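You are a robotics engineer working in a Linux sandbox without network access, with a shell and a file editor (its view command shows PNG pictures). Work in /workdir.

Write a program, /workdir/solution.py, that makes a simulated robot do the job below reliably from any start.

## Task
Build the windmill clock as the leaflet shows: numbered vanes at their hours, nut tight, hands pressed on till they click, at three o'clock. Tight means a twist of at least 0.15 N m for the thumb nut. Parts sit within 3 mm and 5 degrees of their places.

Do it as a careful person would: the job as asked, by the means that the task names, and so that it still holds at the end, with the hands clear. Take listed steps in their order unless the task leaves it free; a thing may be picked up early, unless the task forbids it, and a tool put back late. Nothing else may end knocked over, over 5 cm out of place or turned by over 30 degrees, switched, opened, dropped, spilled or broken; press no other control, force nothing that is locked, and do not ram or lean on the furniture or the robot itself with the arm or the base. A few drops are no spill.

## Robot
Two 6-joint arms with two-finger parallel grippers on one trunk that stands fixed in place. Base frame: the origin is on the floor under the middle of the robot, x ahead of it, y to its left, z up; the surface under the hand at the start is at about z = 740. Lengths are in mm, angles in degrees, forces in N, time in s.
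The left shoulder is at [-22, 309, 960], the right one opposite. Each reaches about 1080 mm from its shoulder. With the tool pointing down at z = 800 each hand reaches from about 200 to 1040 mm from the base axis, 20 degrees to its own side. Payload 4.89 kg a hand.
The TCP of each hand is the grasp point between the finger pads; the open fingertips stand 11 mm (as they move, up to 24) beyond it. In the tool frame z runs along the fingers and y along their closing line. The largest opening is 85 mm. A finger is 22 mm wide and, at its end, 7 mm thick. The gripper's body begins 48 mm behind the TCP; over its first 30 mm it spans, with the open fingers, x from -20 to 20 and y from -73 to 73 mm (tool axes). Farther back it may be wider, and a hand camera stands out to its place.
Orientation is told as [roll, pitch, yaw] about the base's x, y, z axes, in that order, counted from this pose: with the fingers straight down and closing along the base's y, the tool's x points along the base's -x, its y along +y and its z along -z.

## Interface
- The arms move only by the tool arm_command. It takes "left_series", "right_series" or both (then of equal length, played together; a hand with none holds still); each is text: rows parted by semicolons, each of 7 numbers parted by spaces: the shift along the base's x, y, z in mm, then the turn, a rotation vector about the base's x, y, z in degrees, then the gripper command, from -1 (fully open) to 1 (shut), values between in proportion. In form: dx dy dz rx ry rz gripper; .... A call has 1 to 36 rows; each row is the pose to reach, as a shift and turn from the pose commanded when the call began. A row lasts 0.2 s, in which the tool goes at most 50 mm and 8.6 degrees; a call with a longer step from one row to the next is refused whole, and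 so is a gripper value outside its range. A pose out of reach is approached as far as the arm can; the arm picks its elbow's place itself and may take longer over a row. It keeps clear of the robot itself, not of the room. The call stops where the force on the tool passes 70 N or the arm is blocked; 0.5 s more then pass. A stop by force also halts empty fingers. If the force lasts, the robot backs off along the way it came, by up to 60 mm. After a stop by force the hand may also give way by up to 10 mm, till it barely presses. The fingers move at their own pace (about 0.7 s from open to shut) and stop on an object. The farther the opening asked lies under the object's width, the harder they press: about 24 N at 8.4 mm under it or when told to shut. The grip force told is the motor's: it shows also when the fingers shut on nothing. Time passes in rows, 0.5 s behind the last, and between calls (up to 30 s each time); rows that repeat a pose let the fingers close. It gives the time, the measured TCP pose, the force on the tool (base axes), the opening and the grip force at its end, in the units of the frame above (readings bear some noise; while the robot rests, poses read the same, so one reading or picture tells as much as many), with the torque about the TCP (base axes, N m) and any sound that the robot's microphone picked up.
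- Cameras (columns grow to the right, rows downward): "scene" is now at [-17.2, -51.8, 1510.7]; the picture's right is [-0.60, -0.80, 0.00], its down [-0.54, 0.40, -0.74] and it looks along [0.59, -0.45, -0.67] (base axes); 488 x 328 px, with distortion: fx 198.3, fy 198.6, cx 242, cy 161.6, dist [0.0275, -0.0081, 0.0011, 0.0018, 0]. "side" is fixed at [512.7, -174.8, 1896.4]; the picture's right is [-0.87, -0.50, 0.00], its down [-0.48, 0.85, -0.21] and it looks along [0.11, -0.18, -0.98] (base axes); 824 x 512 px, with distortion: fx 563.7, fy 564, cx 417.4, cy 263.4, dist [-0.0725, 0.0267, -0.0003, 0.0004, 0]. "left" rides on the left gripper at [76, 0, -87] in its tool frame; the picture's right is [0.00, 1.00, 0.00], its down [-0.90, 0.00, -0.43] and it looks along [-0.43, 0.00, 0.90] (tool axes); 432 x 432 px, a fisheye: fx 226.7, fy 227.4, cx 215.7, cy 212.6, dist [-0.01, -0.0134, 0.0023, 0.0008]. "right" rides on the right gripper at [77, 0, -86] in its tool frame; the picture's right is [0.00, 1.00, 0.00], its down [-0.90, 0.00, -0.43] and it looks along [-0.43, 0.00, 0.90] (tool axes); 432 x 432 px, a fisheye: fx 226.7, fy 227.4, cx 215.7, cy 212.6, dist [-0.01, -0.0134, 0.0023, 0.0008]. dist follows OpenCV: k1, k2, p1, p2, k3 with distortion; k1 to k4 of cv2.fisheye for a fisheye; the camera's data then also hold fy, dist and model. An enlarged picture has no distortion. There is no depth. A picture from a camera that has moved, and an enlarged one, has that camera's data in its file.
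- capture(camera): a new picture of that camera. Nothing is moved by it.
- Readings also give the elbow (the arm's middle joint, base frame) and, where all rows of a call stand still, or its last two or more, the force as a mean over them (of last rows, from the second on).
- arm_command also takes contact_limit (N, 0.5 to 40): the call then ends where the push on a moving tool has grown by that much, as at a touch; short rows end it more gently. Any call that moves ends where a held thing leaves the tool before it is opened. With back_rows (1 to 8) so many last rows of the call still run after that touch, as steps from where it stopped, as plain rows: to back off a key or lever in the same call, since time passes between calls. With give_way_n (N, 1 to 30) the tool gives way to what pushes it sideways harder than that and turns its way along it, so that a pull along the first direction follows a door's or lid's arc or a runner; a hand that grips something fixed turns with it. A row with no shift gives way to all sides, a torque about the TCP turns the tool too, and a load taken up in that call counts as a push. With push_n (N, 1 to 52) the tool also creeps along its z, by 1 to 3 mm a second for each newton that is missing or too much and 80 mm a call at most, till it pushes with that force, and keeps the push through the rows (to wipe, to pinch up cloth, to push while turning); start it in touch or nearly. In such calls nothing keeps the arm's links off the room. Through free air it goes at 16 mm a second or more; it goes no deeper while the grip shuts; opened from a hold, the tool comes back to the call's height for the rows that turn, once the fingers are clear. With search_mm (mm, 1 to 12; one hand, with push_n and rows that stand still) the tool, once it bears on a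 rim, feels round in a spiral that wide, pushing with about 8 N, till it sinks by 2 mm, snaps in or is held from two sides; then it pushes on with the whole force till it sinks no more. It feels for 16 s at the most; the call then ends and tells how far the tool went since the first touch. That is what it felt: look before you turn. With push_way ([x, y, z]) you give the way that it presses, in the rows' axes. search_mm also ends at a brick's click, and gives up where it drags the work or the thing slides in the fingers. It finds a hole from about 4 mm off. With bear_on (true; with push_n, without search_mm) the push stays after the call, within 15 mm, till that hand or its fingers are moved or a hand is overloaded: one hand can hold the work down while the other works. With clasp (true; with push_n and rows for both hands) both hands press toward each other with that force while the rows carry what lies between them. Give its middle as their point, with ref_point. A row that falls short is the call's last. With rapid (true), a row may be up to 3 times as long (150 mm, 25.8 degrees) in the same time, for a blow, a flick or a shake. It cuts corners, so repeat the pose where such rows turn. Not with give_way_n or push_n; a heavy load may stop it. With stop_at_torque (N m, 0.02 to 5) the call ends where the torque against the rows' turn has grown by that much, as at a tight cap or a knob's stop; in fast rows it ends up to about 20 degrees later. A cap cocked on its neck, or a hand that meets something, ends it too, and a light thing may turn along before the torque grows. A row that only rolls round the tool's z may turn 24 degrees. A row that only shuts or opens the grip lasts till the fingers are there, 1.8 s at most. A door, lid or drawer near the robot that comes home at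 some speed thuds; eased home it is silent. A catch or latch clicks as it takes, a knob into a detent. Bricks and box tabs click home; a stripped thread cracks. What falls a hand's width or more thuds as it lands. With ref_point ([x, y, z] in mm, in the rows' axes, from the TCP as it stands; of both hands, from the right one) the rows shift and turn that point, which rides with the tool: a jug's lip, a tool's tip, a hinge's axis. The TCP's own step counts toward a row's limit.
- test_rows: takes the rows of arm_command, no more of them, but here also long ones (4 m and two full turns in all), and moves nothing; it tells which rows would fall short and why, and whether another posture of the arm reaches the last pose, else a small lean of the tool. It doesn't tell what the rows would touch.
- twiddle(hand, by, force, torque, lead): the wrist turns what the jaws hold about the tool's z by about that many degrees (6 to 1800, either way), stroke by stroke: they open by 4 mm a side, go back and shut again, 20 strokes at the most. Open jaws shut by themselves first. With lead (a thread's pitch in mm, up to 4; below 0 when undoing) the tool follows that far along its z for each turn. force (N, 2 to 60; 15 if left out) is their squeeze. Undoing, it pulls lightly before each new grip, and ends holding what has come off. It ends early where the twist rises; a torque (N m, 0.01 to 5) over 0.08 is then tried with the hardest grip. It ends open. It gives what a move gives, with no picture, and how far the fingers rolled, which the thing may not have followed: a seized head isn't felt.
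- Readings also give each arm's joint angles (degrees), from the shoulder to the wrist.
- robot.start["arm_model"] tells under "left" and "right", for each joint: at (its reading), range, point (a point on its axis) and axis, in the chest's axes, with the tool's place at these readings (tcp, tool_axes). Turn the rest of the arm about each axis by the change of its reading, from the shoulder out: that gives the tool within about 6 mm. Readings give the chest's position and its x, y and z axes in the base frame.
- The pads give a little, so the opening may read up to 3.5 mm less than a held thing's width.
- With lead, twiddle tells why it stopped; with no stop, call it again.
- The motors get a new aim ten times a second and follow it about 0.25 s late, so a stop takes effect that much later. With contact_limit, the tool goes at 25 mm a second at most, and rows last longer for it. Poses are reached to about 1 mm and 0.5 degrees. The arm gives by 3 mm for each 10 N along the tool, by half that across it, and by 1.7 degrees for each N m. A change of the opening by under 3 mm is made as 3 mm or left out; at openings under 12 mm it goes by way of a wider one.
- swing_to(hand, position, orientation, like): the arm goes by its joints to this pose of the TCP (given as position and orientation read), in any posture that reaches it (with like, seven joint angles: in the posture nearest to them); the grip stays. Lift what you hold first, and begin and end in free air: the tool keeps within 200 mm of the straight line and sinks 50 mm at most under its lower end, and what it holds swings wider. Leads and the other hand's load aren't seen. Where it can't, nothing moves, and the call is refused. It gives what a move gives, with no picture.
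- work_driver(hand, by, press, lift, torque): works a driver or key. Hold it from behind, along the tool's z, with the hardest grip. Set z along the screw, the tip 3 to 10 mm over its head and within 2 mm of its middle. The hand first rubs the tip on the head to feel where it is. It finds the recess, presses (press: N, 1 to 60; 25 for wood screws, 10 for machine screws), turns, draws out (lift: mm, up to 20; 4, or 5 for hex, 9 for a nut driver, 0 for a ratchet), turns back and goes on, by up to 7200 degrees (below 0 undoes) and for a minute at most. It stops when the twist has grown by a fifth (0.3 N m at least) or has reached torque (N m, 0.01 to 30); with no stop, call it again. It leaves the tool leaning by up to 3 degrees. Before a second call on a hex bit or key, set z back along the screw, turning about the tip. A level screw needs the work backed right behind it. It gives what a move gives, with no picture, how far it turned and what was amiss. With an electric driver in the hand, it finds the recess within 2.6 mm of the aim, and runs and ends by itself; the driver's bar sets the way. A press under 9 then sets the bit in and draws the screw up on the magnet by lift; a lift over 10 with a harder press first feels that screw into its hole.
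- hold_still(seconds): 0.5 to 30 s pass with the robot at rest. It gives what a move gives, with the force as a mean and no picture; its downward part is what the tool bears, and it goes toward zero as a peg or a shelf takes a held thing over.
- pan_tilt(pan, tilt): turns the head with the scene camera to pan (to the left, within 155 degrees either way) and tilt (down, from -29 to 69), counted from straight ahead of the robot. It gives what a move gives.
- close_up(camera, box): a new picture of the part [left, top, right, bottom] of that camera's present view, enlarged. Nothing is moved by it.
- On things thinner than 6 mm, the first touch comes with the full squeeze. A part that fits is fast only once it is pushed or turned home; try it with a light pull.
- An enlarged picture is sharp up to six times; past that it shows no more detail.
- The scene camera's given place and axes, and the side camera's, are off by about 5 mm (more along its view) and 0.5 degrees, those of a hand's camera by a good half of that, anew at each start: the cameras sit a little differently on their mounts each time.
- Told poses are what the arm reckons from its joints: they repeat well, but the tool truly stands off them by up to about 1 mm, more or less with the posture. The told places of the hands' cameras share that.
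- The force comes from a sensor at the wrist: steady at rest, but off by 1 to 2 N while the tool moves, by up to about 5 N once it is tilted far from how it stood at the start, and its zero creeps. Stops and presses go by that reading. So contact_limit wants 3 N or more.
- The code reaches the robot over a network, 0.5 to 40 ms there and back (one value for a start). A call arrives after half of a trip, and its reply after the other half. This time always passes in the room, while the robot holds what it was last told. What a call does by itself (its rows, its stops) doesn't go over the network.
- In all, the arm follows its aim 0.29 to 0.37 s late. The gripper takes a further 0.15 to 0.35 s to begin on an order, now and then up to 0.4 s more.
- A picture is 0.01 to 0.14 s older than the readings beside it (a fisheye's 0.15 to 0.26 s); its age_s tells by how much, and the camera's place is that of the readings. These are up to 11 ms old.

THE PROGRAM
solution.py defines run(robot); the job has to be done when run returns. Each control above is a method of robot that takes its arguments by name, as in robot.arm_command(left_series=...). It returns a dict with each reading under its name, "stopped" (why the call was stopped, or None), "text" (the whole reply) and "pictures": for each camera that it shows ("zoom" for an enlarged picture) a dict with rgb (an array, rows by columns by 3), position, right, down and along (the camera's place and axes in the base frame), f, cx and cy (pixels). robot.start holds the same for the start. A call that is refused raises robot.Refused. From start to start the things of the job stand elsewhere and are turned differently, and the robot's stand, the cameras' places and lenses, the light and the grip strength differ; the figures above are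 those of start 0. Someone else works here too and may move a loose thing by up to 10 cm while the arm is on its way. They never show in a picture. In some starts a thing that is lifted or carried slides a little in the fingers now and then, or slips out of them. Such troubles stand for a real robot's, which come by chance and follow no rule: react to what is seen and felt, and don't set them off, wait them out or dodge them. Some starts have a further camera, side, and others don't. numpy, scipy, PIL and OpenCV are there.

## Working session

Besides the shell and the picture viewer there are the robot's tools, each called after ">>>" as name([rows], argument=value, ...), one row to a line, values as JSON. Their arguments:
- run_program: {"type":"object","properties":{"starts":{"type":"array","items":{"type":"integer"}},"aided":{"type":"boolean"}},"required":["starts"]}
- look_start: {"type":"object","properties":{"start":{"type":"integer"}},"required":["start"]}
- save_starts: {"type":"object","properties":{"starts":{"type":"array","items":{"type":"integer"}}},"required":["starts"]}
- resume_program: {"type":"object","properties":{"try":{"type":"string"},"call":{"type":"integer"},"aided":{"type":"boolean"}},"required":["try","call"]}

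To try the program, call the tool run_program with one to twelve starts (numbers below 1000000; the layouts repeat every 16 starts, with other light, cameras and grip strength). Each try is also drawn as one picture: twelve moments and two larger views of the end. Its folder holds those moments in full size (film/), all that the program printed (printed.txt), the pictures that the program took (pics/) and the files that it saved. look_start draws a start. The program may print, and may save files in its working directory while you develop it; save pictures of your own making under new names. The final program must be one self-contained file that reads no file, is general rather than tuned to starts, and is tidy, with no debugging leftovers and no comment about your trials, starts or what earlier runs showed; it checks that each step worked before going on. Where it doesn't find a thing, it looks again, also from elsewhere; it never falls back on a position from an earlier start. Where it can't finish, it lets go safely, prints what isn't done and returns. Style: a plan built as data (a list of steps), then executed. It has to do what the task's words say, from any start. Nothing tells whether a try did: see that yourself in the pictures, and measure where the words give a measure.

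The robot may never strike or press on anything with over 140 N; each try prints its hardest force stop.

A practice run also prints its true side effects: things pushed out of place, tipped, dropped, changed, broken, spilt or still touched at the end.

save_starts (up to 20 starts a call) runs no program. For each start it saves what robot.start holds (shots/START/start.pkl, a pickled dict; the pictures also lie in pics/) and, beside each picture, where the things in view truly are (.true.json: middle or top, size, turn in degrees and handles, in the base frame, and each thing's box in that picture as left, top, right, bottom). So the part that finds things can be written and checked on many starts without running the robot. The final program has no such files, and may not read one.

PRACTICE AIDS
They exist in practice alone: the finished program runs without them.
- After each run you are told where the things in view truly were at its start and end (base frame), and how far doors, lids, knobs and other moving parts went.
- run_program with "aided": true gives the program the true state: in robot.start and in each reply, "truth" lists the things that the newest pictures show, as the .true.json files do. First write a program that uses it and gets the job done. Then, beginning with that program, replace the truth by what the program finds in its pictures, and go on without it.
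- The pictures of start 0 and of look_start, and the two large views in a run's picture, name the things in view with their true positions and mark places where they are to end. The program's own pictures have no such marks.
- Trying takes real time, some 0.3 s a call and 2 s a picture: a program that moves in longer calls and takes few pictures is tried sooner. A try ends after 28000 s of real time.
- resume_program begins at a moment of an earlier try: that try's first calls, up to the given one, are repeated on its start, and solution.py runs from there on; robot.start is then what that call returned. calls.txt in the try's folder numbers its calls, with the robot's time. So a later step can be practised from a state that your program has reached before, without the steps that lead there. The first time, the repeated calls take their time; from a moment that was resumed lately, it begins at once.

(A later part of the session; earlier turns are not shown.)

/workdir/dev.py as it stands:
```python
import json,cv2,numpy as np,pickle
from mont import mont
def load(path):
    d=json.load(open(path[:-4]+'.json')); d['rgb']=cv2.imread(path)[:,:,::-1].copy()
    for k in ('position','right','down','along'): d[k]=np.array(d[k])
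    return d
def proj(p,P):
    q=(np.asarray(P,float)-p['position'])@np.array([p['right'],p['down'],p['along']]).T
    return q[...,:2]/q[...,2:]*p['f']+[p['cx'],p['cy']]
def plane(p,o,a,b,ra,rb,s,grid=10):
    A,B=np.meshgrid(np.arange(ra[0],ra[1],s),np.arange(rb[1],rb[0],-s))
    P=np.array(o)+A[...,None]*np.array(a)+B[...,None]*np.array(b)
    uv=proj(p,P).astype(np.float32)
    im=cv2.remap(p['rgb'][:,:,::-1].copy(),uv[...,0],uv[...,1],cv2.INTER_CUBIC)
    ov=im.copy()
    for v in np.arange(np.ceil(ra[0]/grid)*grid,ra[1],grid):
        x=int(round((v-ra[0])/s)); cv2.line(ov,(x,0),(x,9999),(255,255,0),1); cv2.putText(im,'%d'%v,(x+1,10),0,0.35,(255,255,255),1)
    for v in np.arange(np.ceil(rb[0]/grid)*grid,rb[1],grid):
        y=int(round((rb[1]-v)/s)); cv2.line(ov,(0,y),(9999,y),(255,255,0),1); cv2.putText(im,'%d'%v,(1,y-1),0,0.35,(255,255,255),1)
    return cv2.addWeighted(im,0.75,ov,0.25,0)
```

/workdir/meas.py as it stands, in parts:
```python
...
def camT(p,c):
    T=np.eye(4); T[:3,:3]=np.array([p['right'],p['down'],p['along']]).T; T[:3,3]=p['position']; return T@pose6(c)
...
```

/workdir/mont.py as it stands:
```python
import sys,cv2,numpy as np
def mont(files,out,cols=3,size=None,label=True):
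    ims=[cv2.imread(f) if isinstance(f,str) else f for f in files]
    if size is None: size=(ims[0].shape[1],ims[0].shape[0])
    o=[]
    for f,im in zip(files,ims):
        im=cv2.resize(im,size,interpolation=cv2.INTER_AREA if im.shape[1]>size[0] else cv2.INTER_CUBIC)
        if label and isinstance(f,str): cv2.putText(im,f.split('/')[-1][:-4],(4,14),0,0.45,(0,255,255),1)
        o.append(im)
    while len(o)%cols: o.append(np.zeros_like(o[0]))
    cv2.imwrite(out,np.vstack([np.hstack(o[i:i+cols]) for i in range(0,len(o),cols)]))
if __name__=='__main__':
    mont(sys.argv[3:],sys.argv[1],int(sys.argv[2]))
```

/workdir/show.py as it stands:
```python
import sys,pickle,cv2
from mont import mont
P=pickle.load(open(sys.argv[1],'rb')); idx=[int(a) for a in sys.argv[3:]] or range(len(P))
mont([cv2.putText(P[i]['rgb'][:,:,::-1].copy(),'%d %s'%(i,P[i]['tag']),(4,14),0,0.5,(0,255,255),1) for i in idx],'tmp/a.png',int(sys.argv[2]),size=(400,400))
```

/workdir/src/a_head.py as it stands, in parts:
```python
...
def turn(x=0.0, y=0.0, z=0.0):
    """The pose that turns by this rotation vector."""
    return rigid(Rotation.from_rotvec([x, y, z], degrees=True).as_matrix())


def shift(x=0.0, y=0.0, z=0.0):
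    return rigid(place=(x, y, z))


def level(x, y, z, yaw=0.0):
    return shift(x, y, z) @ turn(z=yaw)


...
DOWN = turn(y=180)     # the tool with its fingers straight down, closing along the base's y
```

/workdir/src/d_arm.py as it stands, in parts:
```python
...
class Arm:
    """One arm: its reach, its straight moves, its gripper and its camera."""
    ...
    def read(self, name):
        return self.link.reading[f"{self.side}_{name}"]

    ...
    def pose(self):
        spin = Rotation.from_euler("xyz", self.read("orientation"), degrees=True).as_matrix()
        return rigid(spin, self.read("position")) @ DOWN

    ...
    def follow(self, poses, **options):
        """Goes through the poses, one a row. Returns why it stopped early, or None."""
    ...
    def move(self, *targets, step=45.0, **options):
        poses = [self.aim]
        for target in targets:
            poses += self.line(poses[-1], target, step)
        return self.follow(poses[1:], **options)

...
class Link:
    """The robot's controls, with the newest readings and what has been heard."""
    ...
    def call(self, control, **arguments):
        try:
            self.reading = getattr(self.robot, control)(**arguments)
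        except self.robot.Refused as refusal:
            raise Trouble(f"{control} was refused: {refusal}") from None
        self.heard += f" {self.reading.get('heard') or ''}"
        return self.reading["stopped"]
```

```bash
cd /workdir && cat meas.py && ls shots/0 shots/0/pics && cat shots/8/pics/000_scene.true.json | head -c 3500; python3 - <<'E'
import pickle
s=pickle.load(open('shots/8/start.pkl','rb'))
print(s.keys())
for k,p in s['pictures'].items():
    print(k,{a:(b if a!='rgb' else b.shape) for a,b in p.items()})
E
```

```text
from dev import *
from scipy.optimize import least_squares
from scipy.spatial.transform import Rotation as Rot
from scipy.ndimage import map_coordinates
def pose6(v):
    T=np.eye(4); T[:3,:3]=Rot.from_rotvec(np.radians(v[3:])).as_matrix(); T[:3,3]=v[:3]; return T
def camT(p,c):
    T=np.eye(4); T[:3,:3]=np.array([p['right'],p['down'],p['along']]).T; T[:3,3]=p['position']; return T@pose6(c)
def pr(p,M,P):
    q=P@M[:3,:3].T+M[:3,3]
    return q[:,:2]/q[:,2:]*p['f']+[p['cx'],p['cy']]
def circ(c,r,z,n,a0=0,a1=360):
    a=np.radians(a0+(np.arange(n)+.5)*(a1-a0)/n); u=np.c_[np.cos(a),np.sin(a),0*a]
    return u*r+[c[0],c[1],z], np.c_[-u[:,1],u[:,0],0*a]
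def line(a,b,n):
    a=np.array(a,float);b=np.array(b,float);s=((np.arange(n)+.5)/n)[:,None]
    return a+(b-a)*s, np.tile((b-a)/np.linalg.norm(b-a),(n,1))
def sil(c,r0,z0,r1,z1,eye,n):
    d=eye[:2]-c; D=np.linalg.norm(d); a=np.arctan2(d[1],d[0])
    k=(r1-r0)/(z1-z0); re=r0+k*(eye[2]-z0)
    b=np.arccos(np.clip(re/D,-1,1)); o=[]
    for s in (1,-1):
        u=np.array([np.cos(a+s*b),np.sin(a+s*b)])
        o.append(line([*(c+r0*u),z0],[*(c+r1*u),z1],n))
    return cat(o)
def cat(o): return np.vstack([a for a,b in o]),np.vstack([b for a,b in o])
def facing(c,eye,half):
    a=np.degrees(np.arctan2(eye[1]-c[1],eye[0]-c[0])); return a-half,a+half
def search(p,uv,n,w):
    if 'L' not in p: p['L']=cv2.GaussianBlur(np.log(p['rgb'].astype(np.float32)+12),(0,0),0.8)
    s=np.arange(-w-1,w+1.01,0.5); t=np.c_[-n[:,1],n[:,0]]
    prof=0
    for k in (-1.5,0,1.5):
        q=(uv[:,None]+s[None,:,None]*n[:,None]+k*t[:,None]).astype(np.float32)
        prof=prof+cv2.remap(np.exp(p['L']),q[...,0],q[...,1],cv2.INTER_LINEAR)/3
    g=np.linalg.norm(prof[:,2:]-prof[:,:-2],axis=2); s=s[1:-1]
    i=np.argmax(g[:,1:-1],1)+1; r=np.arange(len(g))
    a,b,c=g[r,i-1],g[r,i],g[r,i+1]
    ok=(b>=a)&(b>=c)&(b>4)&(uv>4).all(1)&(uv<428).all(1)
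    return s[i]+0.25*(a-c)/np.minimum(a-2*b+c,-1e-6),ok
def fit(pics,model,par,free,windows=(8,5,3,2),out=None):
    par={k:np.atleast_1d(np.array(v,float)) for k,v in par.items()}
    def unpack(x):
        d={k:v.copy() for k,v in par.items()}; i=0
        for k,m in free:
            m=np.arange(len(d[k])) if m is None else np.array(m); d[k][m]=x[i:i+len(m)]; i+=len(m)
        return d
    def view(d,p):
        M=np.linalg.inv(camT(p,d['cam']))@pose6(d['pose']); eye=np.linalg.inv(M)[:3,3]
        P,T=model({k:(v[0] if len(v)==1 else v) for k,v in d.items()},eye,p); return M,P,T
    x=np.concatenate([par[k] if m is None else par[k][m] for k,m in free])
    for w in windows:
        d=unpack(x); obs=[]
        for p in pics:
            M,P,T=view(d,p); uv=pr(p,M,P); t=pr(p,M,P+T*.01)-uv; t/=np.linalg.norm(t,axis=1,keepdims=True); n=np.c_[-t[:,1],t[:,0]]
            s,ok=search(p,uv,n,w); obs.append((uv+s[:,None]*n,n,ok))
        def res(x):
            d=unpack(x); o=[]
            for p,(q,n,ok) in zip(pics,obs):
                M,P,T=view(d,p); o.append(((pr(p,M,P)-q)*n).sum(1)[ok])
            return np.concatenate(o)
        r=least_squares(res,x,loss='cauchy',f_scale=max(w/5,0.4),x_scale='jac',diff_step=None,max_nfev=15); x=r.x
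    d=unpack(x); print('median res',np.median(abs(r.fun)),len(r.fun))
    print({k:np.round(d[k],2).tolist() for k,m in free})
    if out:
        ims=[]
        for p in pics:
            M,P,T=view(d,p); im=cv2.resize(p['rgb'][:,:,::-1],None,fx=2,fy=2,interpolation=cv2.INTER_CUBIC)
            for u in pr(p,M,P):
                if abs(u).max()<2000: cv2.circle(im,(int((u[0]*2+.5)*16),int((u[1]*2+.5)*16)),16,(0,255,0),-1,cv2.LINE_AA,4)
            ims.append(im)
        mont([ims[i] for i in out],'tmp/a.png',2)
    return d
def vane_top(m,x0,z):
    o=[line([x0+1,s*m['w0'],z],[x0+m['L']-7,s*(m['w0']+m['k']*(m['L']-8)),z],30) for s in (1,-1)]
    o+=[line([x0,-5,z],[x0,5,z],8),line([x0+m['L'],-18,z],[x0+m['L'],18,z],12)]
    return o
def wheel(m,eye,p):
    z=m['zt']; o=[circ([0,0],m['rh'],z,60,20,340),circ([0,0],m['ri'],z,90,20,340),circ([0,0],m['ro'],z,90,20,340)]
    o+=vane_top(m,m['x0'],m['zv'])+[circ([m['p1'],0],m['hole'],m['zv'],12),circ([m['p2'],0],m['hole'],m['zv'],12)]
    for k in range(1,12):
        for r in (m['p1'],m['p2']):
            c=r*np.array([np.cos(k*np.pi/6),np.sin(k*np.pi/6)])
            o+=[sil(c,m['rp'],z+.5,m['rp'],z+4,eye,2),circ(c,m['rt'],m['zp'],6),circ(c,m['rp'],z,3,*facing(c,eye,60))]
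    c=np.zeros(2)
    o+=[sil(c,m['s1'],z+2,m['s1'],42,eye,10),sil(c,m['s2'],60,m['s2'],66,eye,6),sil(c,m['s3'],70,m['s3'],73,eye,4),circ(c,m['s1'],z,5,*facing(c,eye,60))]
    return cat(o)
if __name__=='__main__':
    P=pickle.load(open('runs/005_start8/pics.pkl','rb'))
    par=dict(cam=[0]*6,pose=[835,-15,749,0,0,0],zt=22,rh=53.5,ri=101,ro=117.5,x0=32,L=120,w0=7.2,k=.153,zv=31,p1=43,p2=110,hole=3.1,rp=2.5,rt=1,zp=30,s1=3.6,s2=2.6,s3=1.6)
    pics=P[0:20:2]
    par=fit(pics,wheel,par,[('cam',None),('pose',[0,1,2,5])],(16,12,8,6,4))
    par=fit(pics,wheel,par,[('cam',None),('pose',[0,1,2,5])]+[(k,None) for k in 'rh ri ro x0 L w0 k zv p1 p2'.split()],(5,3,2))
    par=fit(P[:20],wheel,par,[('cam',None),('pose',[0,1,2,5])]+[(k,None) for k in par if k not in('cam','pose','zt')],(5,4,3,2),out=[2,3,10,11])
    pickle.dump(par,open('tmp/par.pkl','wb'))
shots/0:
pics
start.pkl

shots/0/pics:
000_left.json
000_left.png
000_left.true.json
000_right.json
000_right.png
000_right.true.json
000_scene.json
000_scene.png
000_scene.true.json
000_side.json
000_side.png
000_side.true.json
{"time_s": 0.0, "things": [{"name": "plain vane", "centre": [750.0, -230.0, 753.0], "size": [50.0, 120.0, 9.0], "yaw": -90.0, "tilt": 0, "foot_top_z": [749.0, 758.0], "box": [292, 162, 302, 182]}, {"name": "plain vane", "centre": [750.0, 200.0, 753.0], "size": [50.0, 120.0, 9.0], "yaw": -90.0, "tilt": 0, "foot_top_z": [749.0, 758.0], "box": [198, 159, 209, 180]}, {"name": "number three vane", "centre": [910.0, 266.0, 754.0], "size": [50.0, 120.0, 10.0], "yaw": 90.0, "tilt": 0, "foot_top_z": [749.0, 759.0], "box": [186, 138, 197, 154]}, {"name": "plain vane", "centre": [750.0, -362.0, 753.0], "size": [50.0, 120.0, 9.0], "yaw": -90.0, "tilt": 0, "foot_top_z": [749.0, 758.0], "box": [320, 162, 333, 183]}, {"name":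 "plain vane", "centre": [750.0, 266.0, 753.0], "size": [50.0, 120.0, 9.0], "yaw": 90.0, "tilt": 0, "foot_top_z": [749.0, 758.0], "box": [179, 159, 191, 180]}, {"name": "number six vane", "centre": [750.0, -296.0, 754.0], "size": [50.0, 120.0, 10.0], "yaw": 90.0, "tilt": 0, "foot_top_z": [749.0, 759.0], "box": [310, 162, 322, 183]}, {"name": "plain vane", "centre": [706.0, 432.0, 753.0], "size": [50.0, 120.0, 9.0], "yaw": 138.0, "tilt": 0, "foot_top_z": [749.0, 758.0], "box": [139, 167, 159, 185]}, {"name": "plain vane", "centre": [910.0, 200.0, 753.0], "size": [50.0, 120.0, 9.0], "yaw": -90.0, "tilt": 0, "foot_top_z": [749.0, 758.0]}, {"name": "number nine vane", "centre": [750.0, 332.0, 754.0], "size": [50.0, 120.0, 10.0], "yaw": -90.0, "tilt": 0, "foot_top_z": [749.0, 759.0], "box": [167, 158, 180, 179]}, {"name": "plain vane", "centre": [910.0, 332.0, 753.0], "size": [50.0, 120.0, 9.0], "yaw": -90.0, "tilt": 0, "foot_top_z": [749.0, 758.0], "box": [176, 139, 188, 154]}, {"name": "plain vane", "centre": [895.0, 436.0, 753.0], "size": [50.0, 120.0, 9.0], "yaw": 173.0, "tilt": 0, "foot_top_z": [749.0, 758.0], "box": [146, 145, 171, 152]}, {"name": "hub cover", "centre": [920.0, -265.0, 757.0], "size": [112.0, 107.0, 16.0], "yaw": -90.0, "tilt": 0, "foot_top_z": [749.0, 765.0], "box": [289, 140, 312, 155]}, {"name": "thumb nut", "centre": [734.0, -495.0, 745.0], "size": [27.0, 27.0, 10.0], "yaw": -132.0, "tilt": 0, "foot_top_z": [740.0, 750.0], "box": [357, 174, 363, 180]}, {"name": "hour hand", "centre": [888.0, -365.0, 754.0], "size": [83.0, 18.0, 10.0], "yaw": 0.0, "tilt": 0, "foot_top_z": [749.0, 759.0], "box": [319, 147, 326, 158]}, {"name": "minute hand", "centre": [890.0, -468.0, 754.0], "size": [18.0, 117.0, 10.0], "yaw": -41.0, "tilt": 10, "foot_top_z": [739.0,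 768.0], "box": [333, 146, 356, 160]}]}dict_keys(['stopped', 'text', 't', 'left_position', 'left_orientation', 'left_wrist_force', 'left_torque', 'left_width', 'left_grasp_force', 'left_joint angles', 'left_elbow', 'right_position', 'right_orientation', 'right_wrist_force', 'right_torque', 'right_width', 'right_grasp_force', 'right_joint angles', 'right_elbow', 'chest position', 'chest axes', 'head pan, tilt', 'pictures', 'arm_model'])
scene {'position': array([1.0000e-01, 2.8000e+00, 1.5087e+03]), 'right': array([ 0.0322, -0.9995,  0.    ]), 'down': array([-0.6825, -0.022 , -0.7306]), 'along': array([ 0.7302,  0.0235, -0.6828]), 'f': 241.1, 'cx': 242.0, 'cy': 161.6, 'fy': 241.5, 'dist': array([ 0.0275, -0.0081,  0.0011,  0.0018,  0.    ]), 'model': 'radial', 'age_s': 0.092, 'rgb': (328, 488, 3)}
right {'position': array([ 499.3, -335.3, 1166. ]), 'right': array([-1.e-04,  1.e+00, -6.e-04]), 'down': array([9.022e-01, 4.000e-04, 4.312e-01]), 'along': array([ 4.312e-01, -4.000e-04, -9.022e-01]), 'f': 226.7, 'cx': 215.7, 'cy': 212.6, 'fy': 227.4, 'dist': array([-0.01  , -0.0134,  0.0023,  0.0008]), 'model': 'fisheye', 'age_s': 0.234, 'rgb': (432, 432, 3)}
left {'position': array([ 457.5,  170.5, 1134.6]), 'right': array([-9.e-04,  1.e+00, -4.e-04]), 'down': array([9.023e-01, 9.000e-04, 4.311e-01]), 'along': array([ 4.311e-01,  1.000e-04, -9.023e-01]), 'f': 226.7, 'cx': 215.7, 'cy': 212.6, 'fy': 227.4, 'dist': array([-0.01  , -0.0134,  0.0023,  0.0008]), 'model': 'fisheye', 'age_s': 0.179, 'rgb': (432, 432, 3)}
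side {'position': array([ 509.5,  -24.6, 1917. ]), 'right': array([ 0.1475, -0.9891,  0.    ]), 'down': array([-0.962 , -0.1434, -0.2323]), 'along': array([ 0.2297,  0.0343, -0.9726]), 'f': 647.9, 'cx': 417.4, 'cy': 263.4, 'fy': 648.2, 'dist': array([-0.0725,  0.0267, -0.0003,  0.0004,  0.    ]), 'model': 'radial', 'age_s': 0.11, 'rgb': (512, 824, 3)}
```

```bash
cd /workdir && python3 - <<'E'
import pickle,cv2
from mont import mont
ims=[]
for i in (0,8,13,14):
    s=pickle.load(open(f'shots/{i}/start.pkl','rb'))
    for k in ('scene','left','right'):
        ims.append(s['pictures'][k]['rgb'][:,:,::-1].copy())
mont(ims,'tmp/a.png',3,size=(488,380))
E
```

```text
(no output)
```

View /workdir/tmp/a.png

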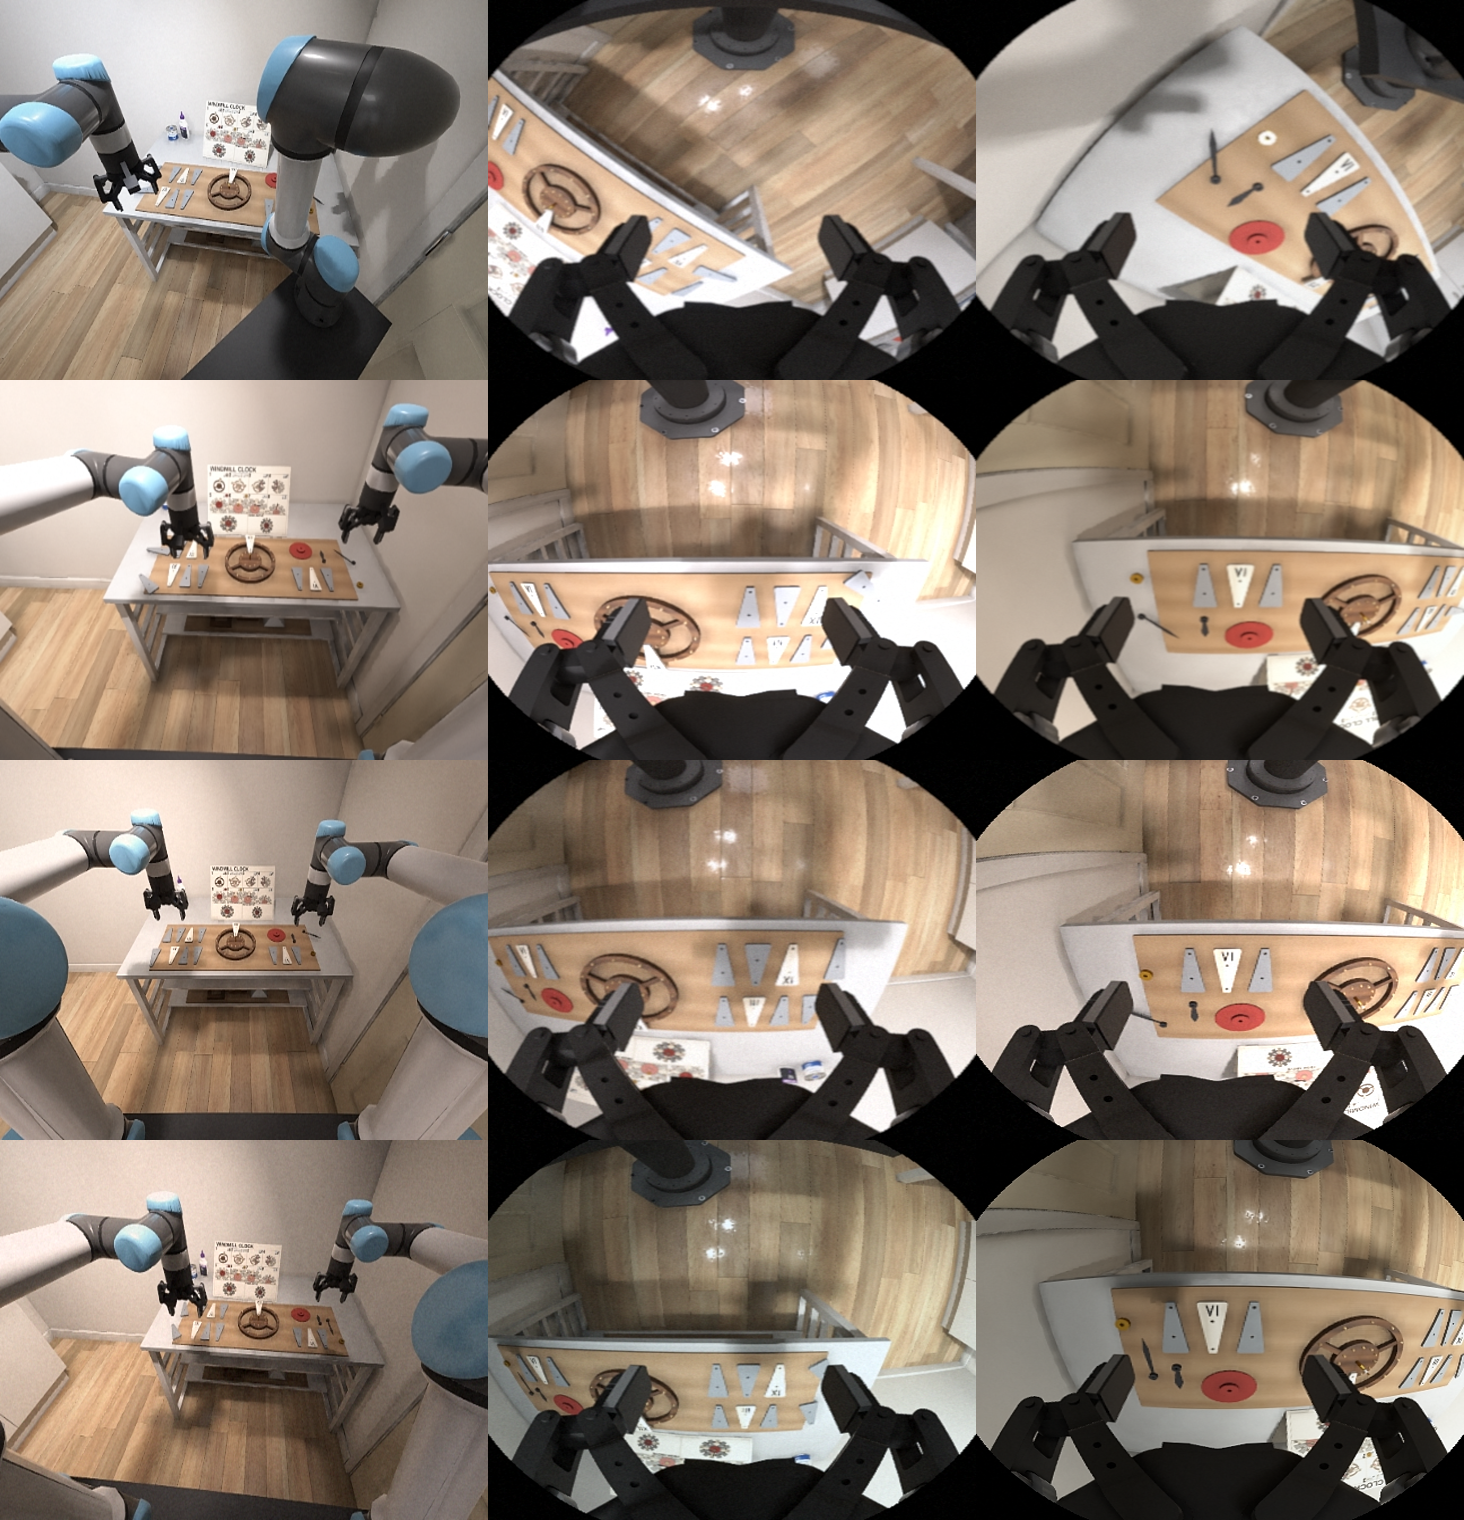

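```bash
cd /workdir && cat exp/e6.py exp/e7.py; tail -n 30 runs/011_start8/printed.txt | cut -c1-220; tail -n 40 runs/013_start8/printed.txt | cut -c1-200; python3 show.py runs/013_start8/pics.pkl 3
```

```text
def ext(w): return np.interp(w,[0,20,30,40,50,65,85],[23.8,24,23.3,22.2,20.7,17.5,11])
def run(robot):
    x=X(robot); h='right'; x.g[h]=1
    C=np.array([835.6,-15.1,0.])
    def exact(p,R):
        x.move(h,p,R); x.move(h,p,R,still=1)
    def tp(P): 
        p,R=x.pose(h); return p+R@P
    def roll(deg,step,g,**kw):
        n=int(np.ceil(abs(deg)/step)); t0=time.time()
        rows=['0 0 0 0 0 %.3f %.3f'%(deg*k/n,g) for k in list(range(1,n+1))+[n]]
        x.r=robot.arm_command(right_series='; '.join(rows),**kw); x.say(h,'roll %d (%.0f s)'%(deg,time.time()-t0))
    t=C+[0,0,773.4+45]
    x.move(h,t+[0,0,45],RR(90)); exact(t+[0,0,45],RR(160)); exact(t+[0,0,35],RR(160))
    x.move(h,t,RR(160),step=2,contact_limit=4); x.say(h,'nut touch; seat %s'%t)
    for k in range(9):
        y0=x.r['right_orientation'][2]
        roll(-300,24,1,push_n=4,stop_at_torque=0.1)
        if x.r['stopped']: break
        x.grip(h,36); roll(300,24,x.g[h]); x.grip(h,0)
    x.look(h,tp([0,0,20]),90,'run down'); x.hold(); x.say(h)
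    print(x.r['right_joint angles'])
    x.grip(h,36); x.say(h,'open'); roll(60,24,x.g[h]); x.grip(h,0); x.hold(); x.say(h,'shut')
    roll(0.001,24,1,push_n=15); 
    roll(-60,2,1,push_n=15,stop_at_torque=0.25); x.hold(); x.say(h,'tight')
    x.grip(h,36); x.say(h,'open'); x.rel(h,[0,0,45]); x.move(h,C+[0,0,870],RR(0));  x.look(h,tp([0,0,80]),90,'tight')
    # hour hand, by the hub
    g=np.array([855.5,-365,749+2+ext(18)]); R=RR(0)
    x.move(h,[g[0],g[1],870],R); exact(g+[0,0,20],R); exact(g,R); x.look(h,tp([-20,0,20]),50,'hour'); x.grip(h,0); x.hold(); x.say(h,'gripped'); x.look(h,tp([-20,0,20]),50,'hour')
    x.move(h,[g[0],g[1],865],R); x.look(h,tp([-20,0,20]),50,'hour'); x.move(h,[C[0],C[1],865],RR(-90)); exact([C[0],C[1],g[2]+80],RR(-90)); x.look(h,tp([0,0,30]),30,'hour hover')
    x.save()
def run(robot):
    x=X(robot); h='right'
    rng=np.random.default_rng(0)
    aimp,aimR=x.pose(h)
    def send(p,R,step=45,still=1,**kw):
        nonlocal aimp,aimR
        d=p-aimp; w=Rot.from_matrix(R@aimR.T).as_rotvec(degrees=True)
        n=int(max(np.linalg.norm(d)/step,np.linalg.norm(w)/8,0))+1
        rows=[list(d*k/n)+list(w*k/n)+[-1] for k in range(1,n+1)]; rows+=[rows[-1]]*still
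        x.r=robot.arm_command(right_series='; '.join(' '.join('%.4f'%v for v in row) for row in rows),**kw)
        aimp,aimR=p.copy(),R.copy()
    def err(p,R):
        q,S=x.pose(h); return q-p, Rot.from_matrix(S@R.T).as_rotvec(degrees=True)
    def f(p,R):
        a,b=err(p,R); return ' '.join('%5.1f'%v for v in np.r_[a,b])
    for p,yaw in [([760,-200,900],0),([880,-100,880],-60),([700,0,870],100),([870,-15,860],20),([650,-350,880],-100)]:
        p=np.array(p,float); R=RR(yaw); send(p,R); s=f(p,R); x.hold(1); print('arrive',s,'| held',f(p,R))
        for k in range(3):
            a,b=err(p,R); send(aimp-a,Rot.from_rotvec(-b,degrees=True).as_matrix()@aimR); print('   corr',f(p,R))
        p=p-[0,0,10]; send(aimp-[0,0,10],aimR,step=2,contact_limit=8); print('   down',f(p,R))
        p=p-[0,0,10]; send(aimp-[0,0,10],aimR,step=2,contact_limit=8); print('   down',f(p,R))
        send(aimp,aimR); print('   still',f(p,R))
 t 161.8 stop stopped in row 6 (right hand): the force on the tool changed by as muc [835.9, -14.5, 847.2] [0.0, -0.1, 159.7] F [-0.4, -0.2, -0.8] M [0.07, 0.03, 0.0] w 26.0 37.9 
nut touch; seat [835.6 -15.1 818.4] t 161.8 stop stopped in row 6 (right hand): the force on the tool changed by as muc [835.9, -14.5, 847.2] [0.0, -0.1, 159.7] F [-0.4, -0.2, -0.8] M [0.07, 0.03, 0.0] w 26.0 37.9 
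roll -300 (15 s) t 166.4 stop  [835.4, -14.9, 828.9] [0.1, 0.0, -140.4] F [-2.8, -0.8, 1.9] M [0.0, -0.07, 0.02] w 26.0 38.0 
roll 300 (3 s) t 171.4 stop  [835.7, -14.9, 827.8] [0.0, 0.0, 160.0] F [0.1, -0.4, -0.1] M [0.08, 0.03, 0.0] w 36.4 0.1 
roll -300 (16 s) t 176.6 stop  [835.8, -14.8, 827.2] [-0.1, 0.0, -140.1] F [-0.6, 0.4, 4.0] M [0.01, 0.03, 0.03] w 26.0 37.8 
roll 300 (4 s) t 181.2 stop  [835.8, -14.9, 825.3] [0.1, 0.1, 159.8] F [0.5, -0.2, 0.3] M [0.04, 0.08, 0.0] w 36.4 0.1 
roll -300 (14 s) t 186.6 stop  [836.0, -14.7, 824.2] [0.0, 0.1, -140.5] F [0.0, -0.5, 3.8] M [0.01, 0.09, 0.04] w 26.0 37.8 
roll 300 (3 s) t 191.2 stop  [836.1, -14.9, 822.9] [0.1, 0.1, 160.0] F [0.1, 0.1, 0.4] M [-0.01, 0.02, -0.01] w 36.4 0.0 
roll -300 (15 s) t 196.4 stop  [836.0, -14.5, 822.1] [0.0, 0.2, -140.3] F [-0.4, -0.6, 3.9] M [0.0, 0.02, 0.03] w 26.0 37.8 
roll 300 (4 s) t 201.2 stop  [836.1, -15.0, 819.8] [0.0, 0.0, 159.9] F [0.2, -0.2, -0.1] M [0.03, 0.03, 0.01] w 36.4 0.1 
roll -300 (15 s) t 206.4 stop  [836.0, -14.6, 819.0] [-0.1, 0.1, -140.3] F [-0.4, 0.0, 4.4] M [-0.01, 0.01, 0.02] w 26.0 38.0 
roll 300 (4 s) t 211.4 stop  [836.3, -14.9, 817.4] [-0.1, 0.2, 159.9] F [0.4, -0.1, -0.2] M [0.03, 0.07, 0.01] w 36.4 0.1 
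roll -300 (8 s) t 214.1 stop stopped in row 3 (right hand): the torque grew by the amount asked; th [836.1, -14.8, 817.5] [0.0, 0.2, 129.1] F [1.0, 0.8, 0.5] M [-0.01, -0.02, 0.01] w 26.0 37.5 
 t 215.1 stop  [836.2, -14.8, 817.5] [0.0, 0.2, 130.5] F [0.7, 0.44, 0.75] M [0.03, 0.04, -0.02] w 26.0 38.0 
[18.8, 64.1, 0.0, 38.6, 102.8, 90.1, -111.7]
open t 216.4 stop  [836.1, -14.9, 817.6] [0.0, 0.2, 130.5] F [0.35, 0.09, -0.09] M [0.03, 0.05, 0.0] w 36.0 0.1 
roll 60 (2 s) t 217.9 stop  [836.1, -14.8, 817.4] [0.0, 0.1, -169.6] F [0.4, 0.0, -0.2] M [0.0, 0.08, 0.02] w 36.0 0.0 
shut t 220.2 stop  [836.2, -15.2, 817.6] [0.1, 0.2, -169.6] F [0.63, -2.0, 0.53] M [-0.07, 0.0, 0.03] w 26.0 37.8 
roll 0 (5 s) t 221.3 stop  [836.2, -15.2, 817.5] [0.0, 0.2, -169.6] F [-1.96, -2.5, 11.22] M [-0.05, 0.15, 0.01] w 26.0 38.0 
roll -60 (12 s) t 224.0 stop stopped in row 5 (right hand): the torque grew by the amount asked; th [836.1, -16.0, 817.5] [0.0, 0.2, -178.0] F [0.6, -1.3, 0.7] M [0.01, 0.03, -0.11] w 26.0 37.8 
tight t 225.0 stop  [836.1, -16.0, 817.5] [0.0, 0.2, -177.7] F [0.36, -0.66, 0.36] M [0.03, 0.01, -0.07] w 26.0 38.2 
open t 226.3 stop  [836.1, -16.1, 817.6] [0.0, 0.2, -177.7] F [0.32, 0.08, -0.33] M [-0.02, 0.03, 0.01] w 36.0 0.1 
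gripped t 236.0 stop  [835.6, -15.6, 861.5] [1.0, 0.0, -165.9] F [0.34, 0.16, -0.12] M [-0.02, 0.04, 0.01] w 0.0 30.6 
(np.float64(38.139690562350324), np.float64(151.2175410681237), np.float64(18.78242937565348)) [18.8, 62.3, 0.0, 35.2, 97.3, 90.1, -151.2]
touch 160.2 stopped in row 16 (right hand): the force on the tool c [835.0, -15.1, 839.7] [0.2, -0.2, 170.0] [-0.9, 0.5, -0.3] Mz 0.01 w 26.0 
stroke 0 166.6  [836.2, -15.6, 838.7] [-0.2, 0.1, -129.8] [-0.9, -0.5, -0.6] Mz 0.0 w 26.0 
stroke 1 182.3  [836.5, -15.1, 839.5] [0.0, 0.3, -130.0] [-0.3, -0.1, 4.3] Mz -0.02 w 3.6 
stroke 2 197.8  [836.6, -14.6, 839.3] [0.0, 0.7, -129.9] [-0.4, -0.9, 3.7] Mz -0.01 w 3.6 
stroke 3 213.2  [836.5, -15.3, 836.3] [-0.1, 0.2, -130.1] [0.2, -0.3, 0.0] Mz -0.06 w 5.6 
stroke 4 223.8 stopped in row 3 (right hand): the torque grew by the a [836.3, -15.3, 835.4] [0.0, 0.3, 155.9] [0.7, 0.2, 0.9] Mz 0.03 w 5.6 
rest 224.8  [836.3, -15.3, 835.4] [0.0, 0.2, 159.2] [-0.09, 0.4, 0.25] Mz 0.0 w 5.6 
press 226.4  [836.2, -15.3, 835.4] [0.0, 0.3, 159.2] [-1.5, -0.4, 6.9] Mz 0.02 w 5.6 
turn 227.5  [836.3, -15.3, 835.4] [-0.1, 0.4, 156.4] [-1.3, -0.6, 7.3] Mz 0.09 w 5.6 
turn 228.6  [836.4, -15.4, 835.4] [-0.1, 0.4, 153.3] [-1.7, -0.7, 7.1] Mz 0.08 w 5.6 
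turn 229.7  [836.4, -15.4, 835.4] [-0.1, 0.4, 150.2] [-1.7, -0.3, 6.7] Mz 0.08 w 5.6 
turn 230.8  [836.4, -15.4, 835.3] [-0.1, 0.4, 147.5] [-1.7, -0.6, 6.7] Mz 0.07 w 5.6 
turn 231.9  [836.4, -15.4, 835.3] [-0.2, 0.3, 144.4] [-1.7, -0.9, 7.3] Mz 0.06 w 5.6 
turn 233.0  [836.4, -15.5, 835.3] [-0.2, 0.3, 141.3] [-2.4, -0.5, 7.2] Mz 0.04 w 5.6 
turn 234.1  [836.5, -15.5, 835.3] [-0.2, 0.3, 138.5] [-2.6, -0.7, 6.7] Mz 0.05 w 5.6 
turn 235.2  [836.5, -15.7, 835.4] [-0.2, 0.3, 135.4] [-1.7, -1.0, 6.2] Mz 0.07 w 5.2 
turn 236.3  [836.5, -15.7, 835.4] [-0.2, 0.3, 132.5] [-1.8, -0.6, 6.4] Mz 0.09 w 5.6 
turn 237.4  [836.5, -15.7, 835.4] [-0.2, 0.3, 129.5] [-1.8, -0.9, 7.1] Mz 0.1 w 5.6 
turn 238.5  [836.5, -15.7, 835.4] [-0.3, 0.2, 126.5] [-2.1, -1.1, 6.7] Mz 0.1 w 5.6 
turn 239.6  [836.5, -15.8, 835.4] [-0.3, 0.2, 123.6] [-2.1, -0.9, 7.0] Mz 0.07 w 5.6 
turn 240.7  [836.5, -15.8, 835.3] [-0.3, 0.2, 120.6] [-1.7, -0.9, 6.7] Mz 0.07 w 5.6 
turn 241.8  [836.5, -15.8, 835.3] [-0.3, 0.2, 117.5] [-2.0, -1.2, 6.9] Mz 0.07 w 5.6 
open 244.1  [836.5, -15.9, 835.4] [-0.3, 0.2, 117.5] [0.1, 0.0, 0.13] Mz 0.01 w 36.0 
```

View /workdir/tmp/a.png

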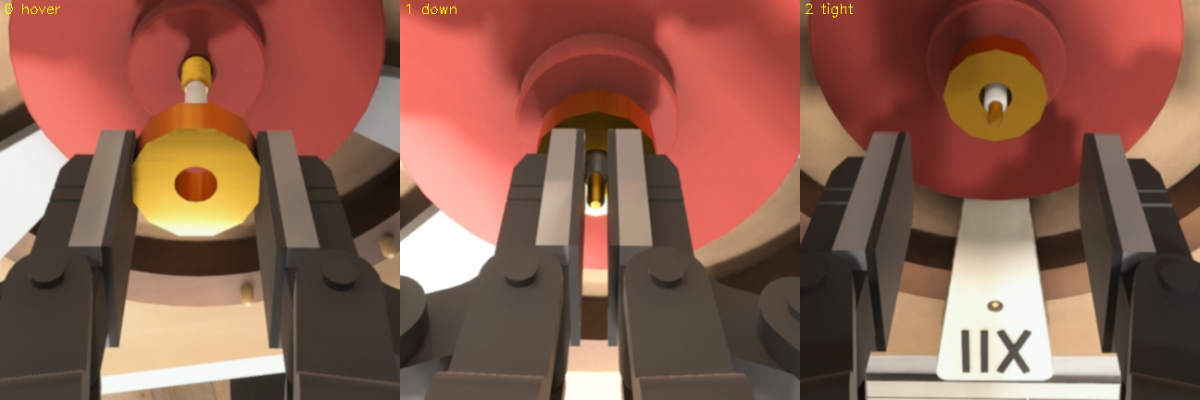

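```bash
cd /workdir && cat > exp/e9.py <<'E'
FULL_OPENING=85.0
import time,pickle
def ext(w): return np.interp(w,[0,20,30,40,50,65,85],[23.8,24,23.3,22.2,20.7,17.5,11])
def run(robot):
    if 'arm_model' not in robot.start: robot.start['arm_model']=pickle.load(open('/workdir/shots/8/start.pkl','rb'))['arm_model']
    L=Link(robot); a=Arm(L,'right'); a.opening=0; pics=[]; t0=time.time()
    def say(tag):
        r=L.reading; print(tag,r['t'],'%.0f'%(time.time()-t0),(r['stopped'] or '')[18:55],a.read('position'),a.read('orientation'),r.get('right_mean force',a.read('wrist_force')),'Mz',a.read('torque')[2],'w',a.width,r.get('heard',''))
    def look(box,tag):
        z=dict(robot.close_up(camera='right',box=box)['pictures']['zoom']); z.update(tag=tag,tool=a.pose,width=a.width,cam='right'); pics.append(z)
    def T(x,y,z,yaw): return level(x,y,z,yaw)@DOWN
    def grip(w):
        a.opening=w; L.call('arm_command',right_series='0 0 0 0 0 0 %.3f'%(1-2*w/85))
    cx,cy=835.9,-15.1
    a.move(T(cx,cy,865,170))
    a.move(T(cx,cy,822,170),step=4,contact_limit=10); say('touch'); z=a.pose[2,3]
    def roll(deg,step,dz=0,**kw):
        n=int(np.ceil(abs(deg)/step)); s=a.aim
        return a.follow([shift(z=-dz*k/n)@s@turn(z=deg*k/n) for k in range(1,n+1)],**kw)
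    z-=1
    for k in range(12):
        a.move(T(cx,cy,z,170)); z-=1.25*300/360
        st=roll(300,23 if k<4 else 10,1.04,stop_at_torque=0.12); say('stroke %d'%k)
        if st: break
        grip(36); roll(-300,23); grip(0); say('  regrip')
    L.call('hold_still',seconds=0.5); say('rest'); look([150,190,280,320],'down')
    grip(36); a.move(T(cx,cy,820,90)); grip(0); say('regrip')
    a.move(shift(z=-5)@a.aim,step=2); say('press')
    for k in range(14):
        roll(4,4); say('turn')
        if a.read('torque')[2]>0.3: break
    grip(36); say('open'); a.move(shift(z=50)@a.aim)
    a.move(T(cx,cy,870,0)); look([150,190,280,320],'tight')
    pickle.dump(pics,open('pics.pkl','wb'))
E
cat src/a_head.py src/d_arm.py exp/e9.py > solution.py
```

```text
(no output)
```

>>> resume_program(try="runs/009_start8", call=103)

```text
start 8: the program ran to its end; ended at 349 s after 110 calls; force stops 0; side effects: none; picture: runs/014_start8/film.png
truly, at the start (base frame, mm): plain vane middle [750.0, -230.0, 753.0], turned -90.0 degrees; plain vane middle [750.0, 200.0, 753.0], turned -90.0 degrees; number three vane middle [910.0, 266.0, 754.0], turned 90.0 degrees; plain vane middle [750.0, -362.0, 753.0], turned -90.0 degrees; plain vane middle [750.0, 266.0, 753.0], turned 90.0 degrees; number six vane middle [750.0, -296.0, 754.0], turned 90.0 degrees; plain vane middle [706.0, 432.0, 753.0], turned 138.0 degrees; plain vane middle [910.0, 200.0, 753.0], turned -90.0 degrees; number nine vane middle [750.0, 332.0, 754.0], turned -90.0 degrees; plain vane middle [910.0, 332.0, 753.0], turned -90.0 degrees; plain vane middle [895.0, 436.0, 753.0], turned 173.0 degrees; hub cover middle [920.0, -265.0, 757.0], turned -90.0 degrees; thumb nut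 middle [734.0, -495.0, 745.0], turned -132.0 degrees; hour hand middle [888.0, -365.0, 754.0], turned 0.0 degrees; minute hand middle [890.0, -468.0, 754.0], turned -41.0 degrees
truly, at the end (base frame, mm): plain vane middle [789.0, -94.0, 773.0], turned 149.0 degrees; plain vane middle [750.0, 200.0, 753.0], turned -90.0 degrees; number three vane middle [910.0, 266.0, 754.0], turned 90.0 degrees; plain vane middle [791.0, 65.0, 773.0], turned 29.0 degrees; plain vane middle [750.0, 266.0, 753.0], turned 90.0 degrees; number six vane middle [750.0, -296.0, 754.0], turned 90.0 degrees; plain vane middle [706.0, 432.0, 753.0], turned 138.0 degrees; plain vane middle [910.0, 200.0, 753.0], turned -90.0 degrees; number nine vane middle [750.0, 332.0, 754.0], turned -90.0 degrees; plain vane middle [910.0, 332.0, 753.0], turned -90.0 degrees; plain vane middle [895.0, 436.0, 753.0], turned 173.0 degrees; hub cover middle [835.0, -16.0, 786.0], turned -91.0 degrees; thumb nut middle [836.0, -16.0, 802.0], turned 136.0 degrees; hour hand middle [888.0, -365.0, 754.0], turned 0.0 degrees; minute hand middle [890.0, -468.0, 754.0], turned -41.0 degrees; clock frame middle [853.0, -16.0, 787.0], turned -91.0 degrees
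 -15.2, 833.5] [0.0, 0.1, -129.7] [-0.6, -0.3, 3.8] Mz 0.05 w 5.6 
  regrip 258.1 253  [835.5, -15.8, 833.7] [-0.1, 0.1, 170.1] [-0.57, -0.36, 2.83] Mz -0.01 w 5.6 
stroke 6 269.1 293  [835.6, -16.2, 832.8] [-0.2, 0.4, -129.9] [-0.9, -0.7, 4.3] Mz 0.05 w 5.6 
  regrip 277.8 309  [835.8, -16.1, 832.8] [-0.1, 0.2, 170.1] [-0.32, -0.32, 2.93] Mz -0.01 w 5.6 
stroke 7 289.2 351  [835.8, -15.7, 832.0] [0.0, 0.1, -129.9] [-0.4, -0.1, 3.8] Mz 0.03 w 5.6 
  regrip 297.2 364  [836.0, -15.7, 832.0] [-0.2, 0.1, 170.1] [-0.4, -0.67, 2.56] Mz -0.01 w 5.6 
stroke 8 309.0 402  [836.0, -15.3, 830.9] [0.0, 0.1, -129.8] [-0.8, -0.5, 5.4] Mz 0.03 w 5.6 
  regrip 317.3 415  [836.0, -15.7, 830.9] [-0.1, 0.1, 170.1] [-0.38, -0.02, 2.55] Mz -0.03 w 5.6 
stroke 9 321.5 428 (right hand): the torque grew by the  [836.0, -16.1, 830.6] [-0.1, 0.0, 97.5] [0.4, -0.4, 0.8] Mz -0.02 w 5.6 
rest 322.5 431  [835.9, -16.1, 830.6] [-0.1, 0.0, 98.6] [0.69, 0.54, 0.2] Mz -0.01 w 5.6 
regrip 326.7 439  [835.8, -14.9, 819.9] [-0.1, 0.0, 91.2] [0.06, -0.15, 0.31] Mz 0.01 w 26.5 
press 328.2 442  [835.8, -14.9, 819.9] [-0.1, 0.0, 91.2] [-2.0, -1.0, 8.8] Mz 0.01 w 26.5 
turn 329.3 446  [835.9, -14.9, 819.9] [-0.1, 0.1, 87.1] [-1.6, -1.0, 9.0] Mz 0.04 w 26.5 
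turn 330.4 449  [835.9, -14.9, 819.9] [-0.1, 0.1, 83.3] [-2.2, -1.1, 8.9] Mz 0.04 w 26.5 
turn 331.5 452  [836.0, -14.9, 819.8] [-0.1, 0.1, 79.2] [-1.8, -1.3, 8.7] Mz 0.04 w 26.5 
turn 332.6 456  [836.0, -14.9, 819.8] [-0.1, 0.1, 75.2] [-2.1, -0.4, 8.9] Mz 0.04 w 26.5 
turn 333.7 459  [836.1, -14.9, 819.8] [-0.1, 0.0, 71.0] [-2.1, -0.9, 9.1] Mz 0.03 w 26.5 
turn 334.8 463  [836.1, -14.9, 819.8] [-0.2, 0.0, 67.2] [-2.1, -1.3, 8.6] Mz 0.04 w 26.5 
turn 335.9 466  [836.2, -14.9, 819.8] [-0.3, 0.0, 63.0] [-2.4, -1.3, 8.9] Mz 0.03 w 26.5 
turn 337.0 470  [836.2, -14.9, 819.8] [-0.2, 0.0, 59.3] [-2.1, -1.0, 9.1] Mz 0.03 w 26.5 
turn 338.1 474  [836.3, -14.9, 819.7] [-0.3, 0.0, 55.1] [-1.8, -1.1, 8.9] Mz 0.04 w 26.5 
turn 339.2 478  [836.3, -15.0, 819.7] [-0.2, 0.0, 51.4] [-2.2, -1.1, 8.8] Mz 0.04 w 26.5 
turn 340.3 481  [836.3, -15.2, 819.9] [-0.2, -0.1, 47.1] [-1.9, -0.6, 8.6] Mz 0.03 w 26.5 
turn 341.4 485  [836.3, -15.2, 819.9] [-0.3, -0.1, 43.2] [-2.3, -0.7, 9.1] Mz 0.04 w 26.5 
turn 342.5 489  [836.4, -15.2, 819.8] [-0.2, -0.1, 39.3] [1.0, 0.0, 9.3] Mz 0.03 w 26.5 
turn 343.6 493  [836.5, -15.2, 819.8] [-0.1, -0.2, 35.1] [0.7, -0.6, 8.3] Mz 0.01 w 26.5 
open 345.3 497  [836.4, -15.3, 819.8] [-0.2, -0.2, 35.1] [-0.02, 0.13, 0.18] Mz 0.01 w 36.4
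```

```bash
cd /workdir && head -n 14 runs/014_start8/printed.txt | cut -c1-200; sed -n '100,116p' runs/014_start8/calls.txt | cut -c1-400; python3 show.py runs/014_start8/pics.pkl 3
```

```text
touch 158.9 17 (right hand): the force on the tool c [836.0, -14.4, 838.9] [0.3, -0.1, 169.9] [-0.7, 0.6, -1.7] Mz 0.0 w 26.0 
stroke 0 165.1 40  [835.0, -16.2, 836.5] [-0.4, 0.0, -129.9] [-0.8, -1.0, -0.6] Mz 0.01 w 26.0 
  regrip 172.8 50  [835.4, -15.8, 836.9] [-0.3, 0.0, 170.2] [0.03, -0.49, -0.08] Mz 0.0 w 5.6 
stroke 1 179.8 70  [835.9, -15.9, 836.3] [-0.2, 0.2, -129.8] [0.3, 0.2, 2.3] Mz 0.03 w 5.6 
  regrip 188.0 80  [835.8, -16.0, 835.9] [-0.3, 0.1, 169.9] [0.34, -0.22, 0.04] Mz -0.01 w 5.6 
stroke 2 195.1 97  [835.8, -15.9, 835.2] [-0.2, 0.1, -129.8] [-0.3, 0.4, -0.1] Mz 0.02 w 5.6 
  regrip 203.0 109  [836.0, -16.2, 835.4] [-0.3, 0.2, 170.0] [-0.36, -0.53, 1.28] Mz 0.0 w 5.6 
stroke 3 210.4 131  [836.0, -16.0, 834.9] [-0.2, 0.0, -130.2] [0.4, 0.0, 2.9] Mz 0.03 w 5.6 
  regrip 218.4 144  [835.9, -16.0, 834.7] [-0.4, 0.2, 170.0] [-0.08, -0.56, 2.13] Mz -0.01 w 5.6 
stroke 4 229.4 180  [836.0, -15.9, 834.5] [0.0, 0.0, -130.2] [0.1, -0.1, 4.4] Mz 0.03 w 5.6 
  regrip 238.2 196  [835.9, -15.7, 834.1] [-0.1, 0.0, 169.9] [-0.27, -0.2, 1.57] Mz -0.01 w 5.6 
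stroke 5 250.0 239  [836.0, -15.2, 833.5] [0.0, 0.1, -129.7] [-0.6, -0.3, 3.8] Mz 0.05 w 5.6 
  regrip 258.1 253  [835.5, -15.8, 833.7] [-0.1, 0.1, 170.1] [-0.57, -0.36, 2.83] Mz -0.01 w 5.6 
stroke 6 269.1 293  [835.6, -16.2, 832.8] [-0.2, 0.4, -129.9] [-0.9, -0.7, 4.3] Mz 0.05 w 5.6 
100 145.3 s arm_command
101 148.8 s hold_still
102 148.8 s close_up
103 150.4 s arm_command
104 154.9 s arm_command
105 156.4 s arm_command
106 158.9 s arm_command
107 160.0 s arm_command
108 161.9 s arm_command
109 164.0 s arm_command
110 165.1 s arm_command
111 166.2 s arm_command
112 168.1 s arm_command
113 170.2 s arm_command
114 171.3 s arm_command
115 172.8 s arm_command
116 173.9 s arm_command
```

```bash
cd /workdir && cat > tmp/v.py <<'E'
from meas import *
P=pickle.load(open('runs/005_start8/pics.pkl','rb')); par=pickle.load(open('tmp/par.pkl','rb')); cam=par['cam']
print({k:np.round(v,2).tolist() for k,v in par.items()})
def fix(p):
    p=dict(p); T=camT(p,cam); p['position']=T[:3,3]; p['right'],p['down'],p['along']=T[:3,:3].T; return p
c=par['pose'][:3]
a=plane(fix(P[0]),c+[0,0,20],[0,-1,0],[1,0,0],(-140,140),(-130,160),0.4,20)
b=plane(fix(P[42]),[811,-296,758],[0,1,0],[-1,0,0],(-30,30),(-5,125),0.18,5)
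d=cv2.resize(P[2]['rgb'][:,:,::-1],(722,722))
cv2.imwrite('tmp/a.png',np.hstack([i[:720] for i in (a,b,d)]))
E
PYTHONPATH=. python3 tmp/v.py
```

```text
Traceback (most recent call last):
  File "/workdir/tmp/v.py", line 1, in <module>
    from meas import *
  File "/workdir/meas.py", line 1, in <module>
    from dev import *
  File "/workdir/dev.py", line 1, in <module>
    import json,cv2,numpy as np,pickle
ModuleNotFoundError: No module named 'cv2'
```

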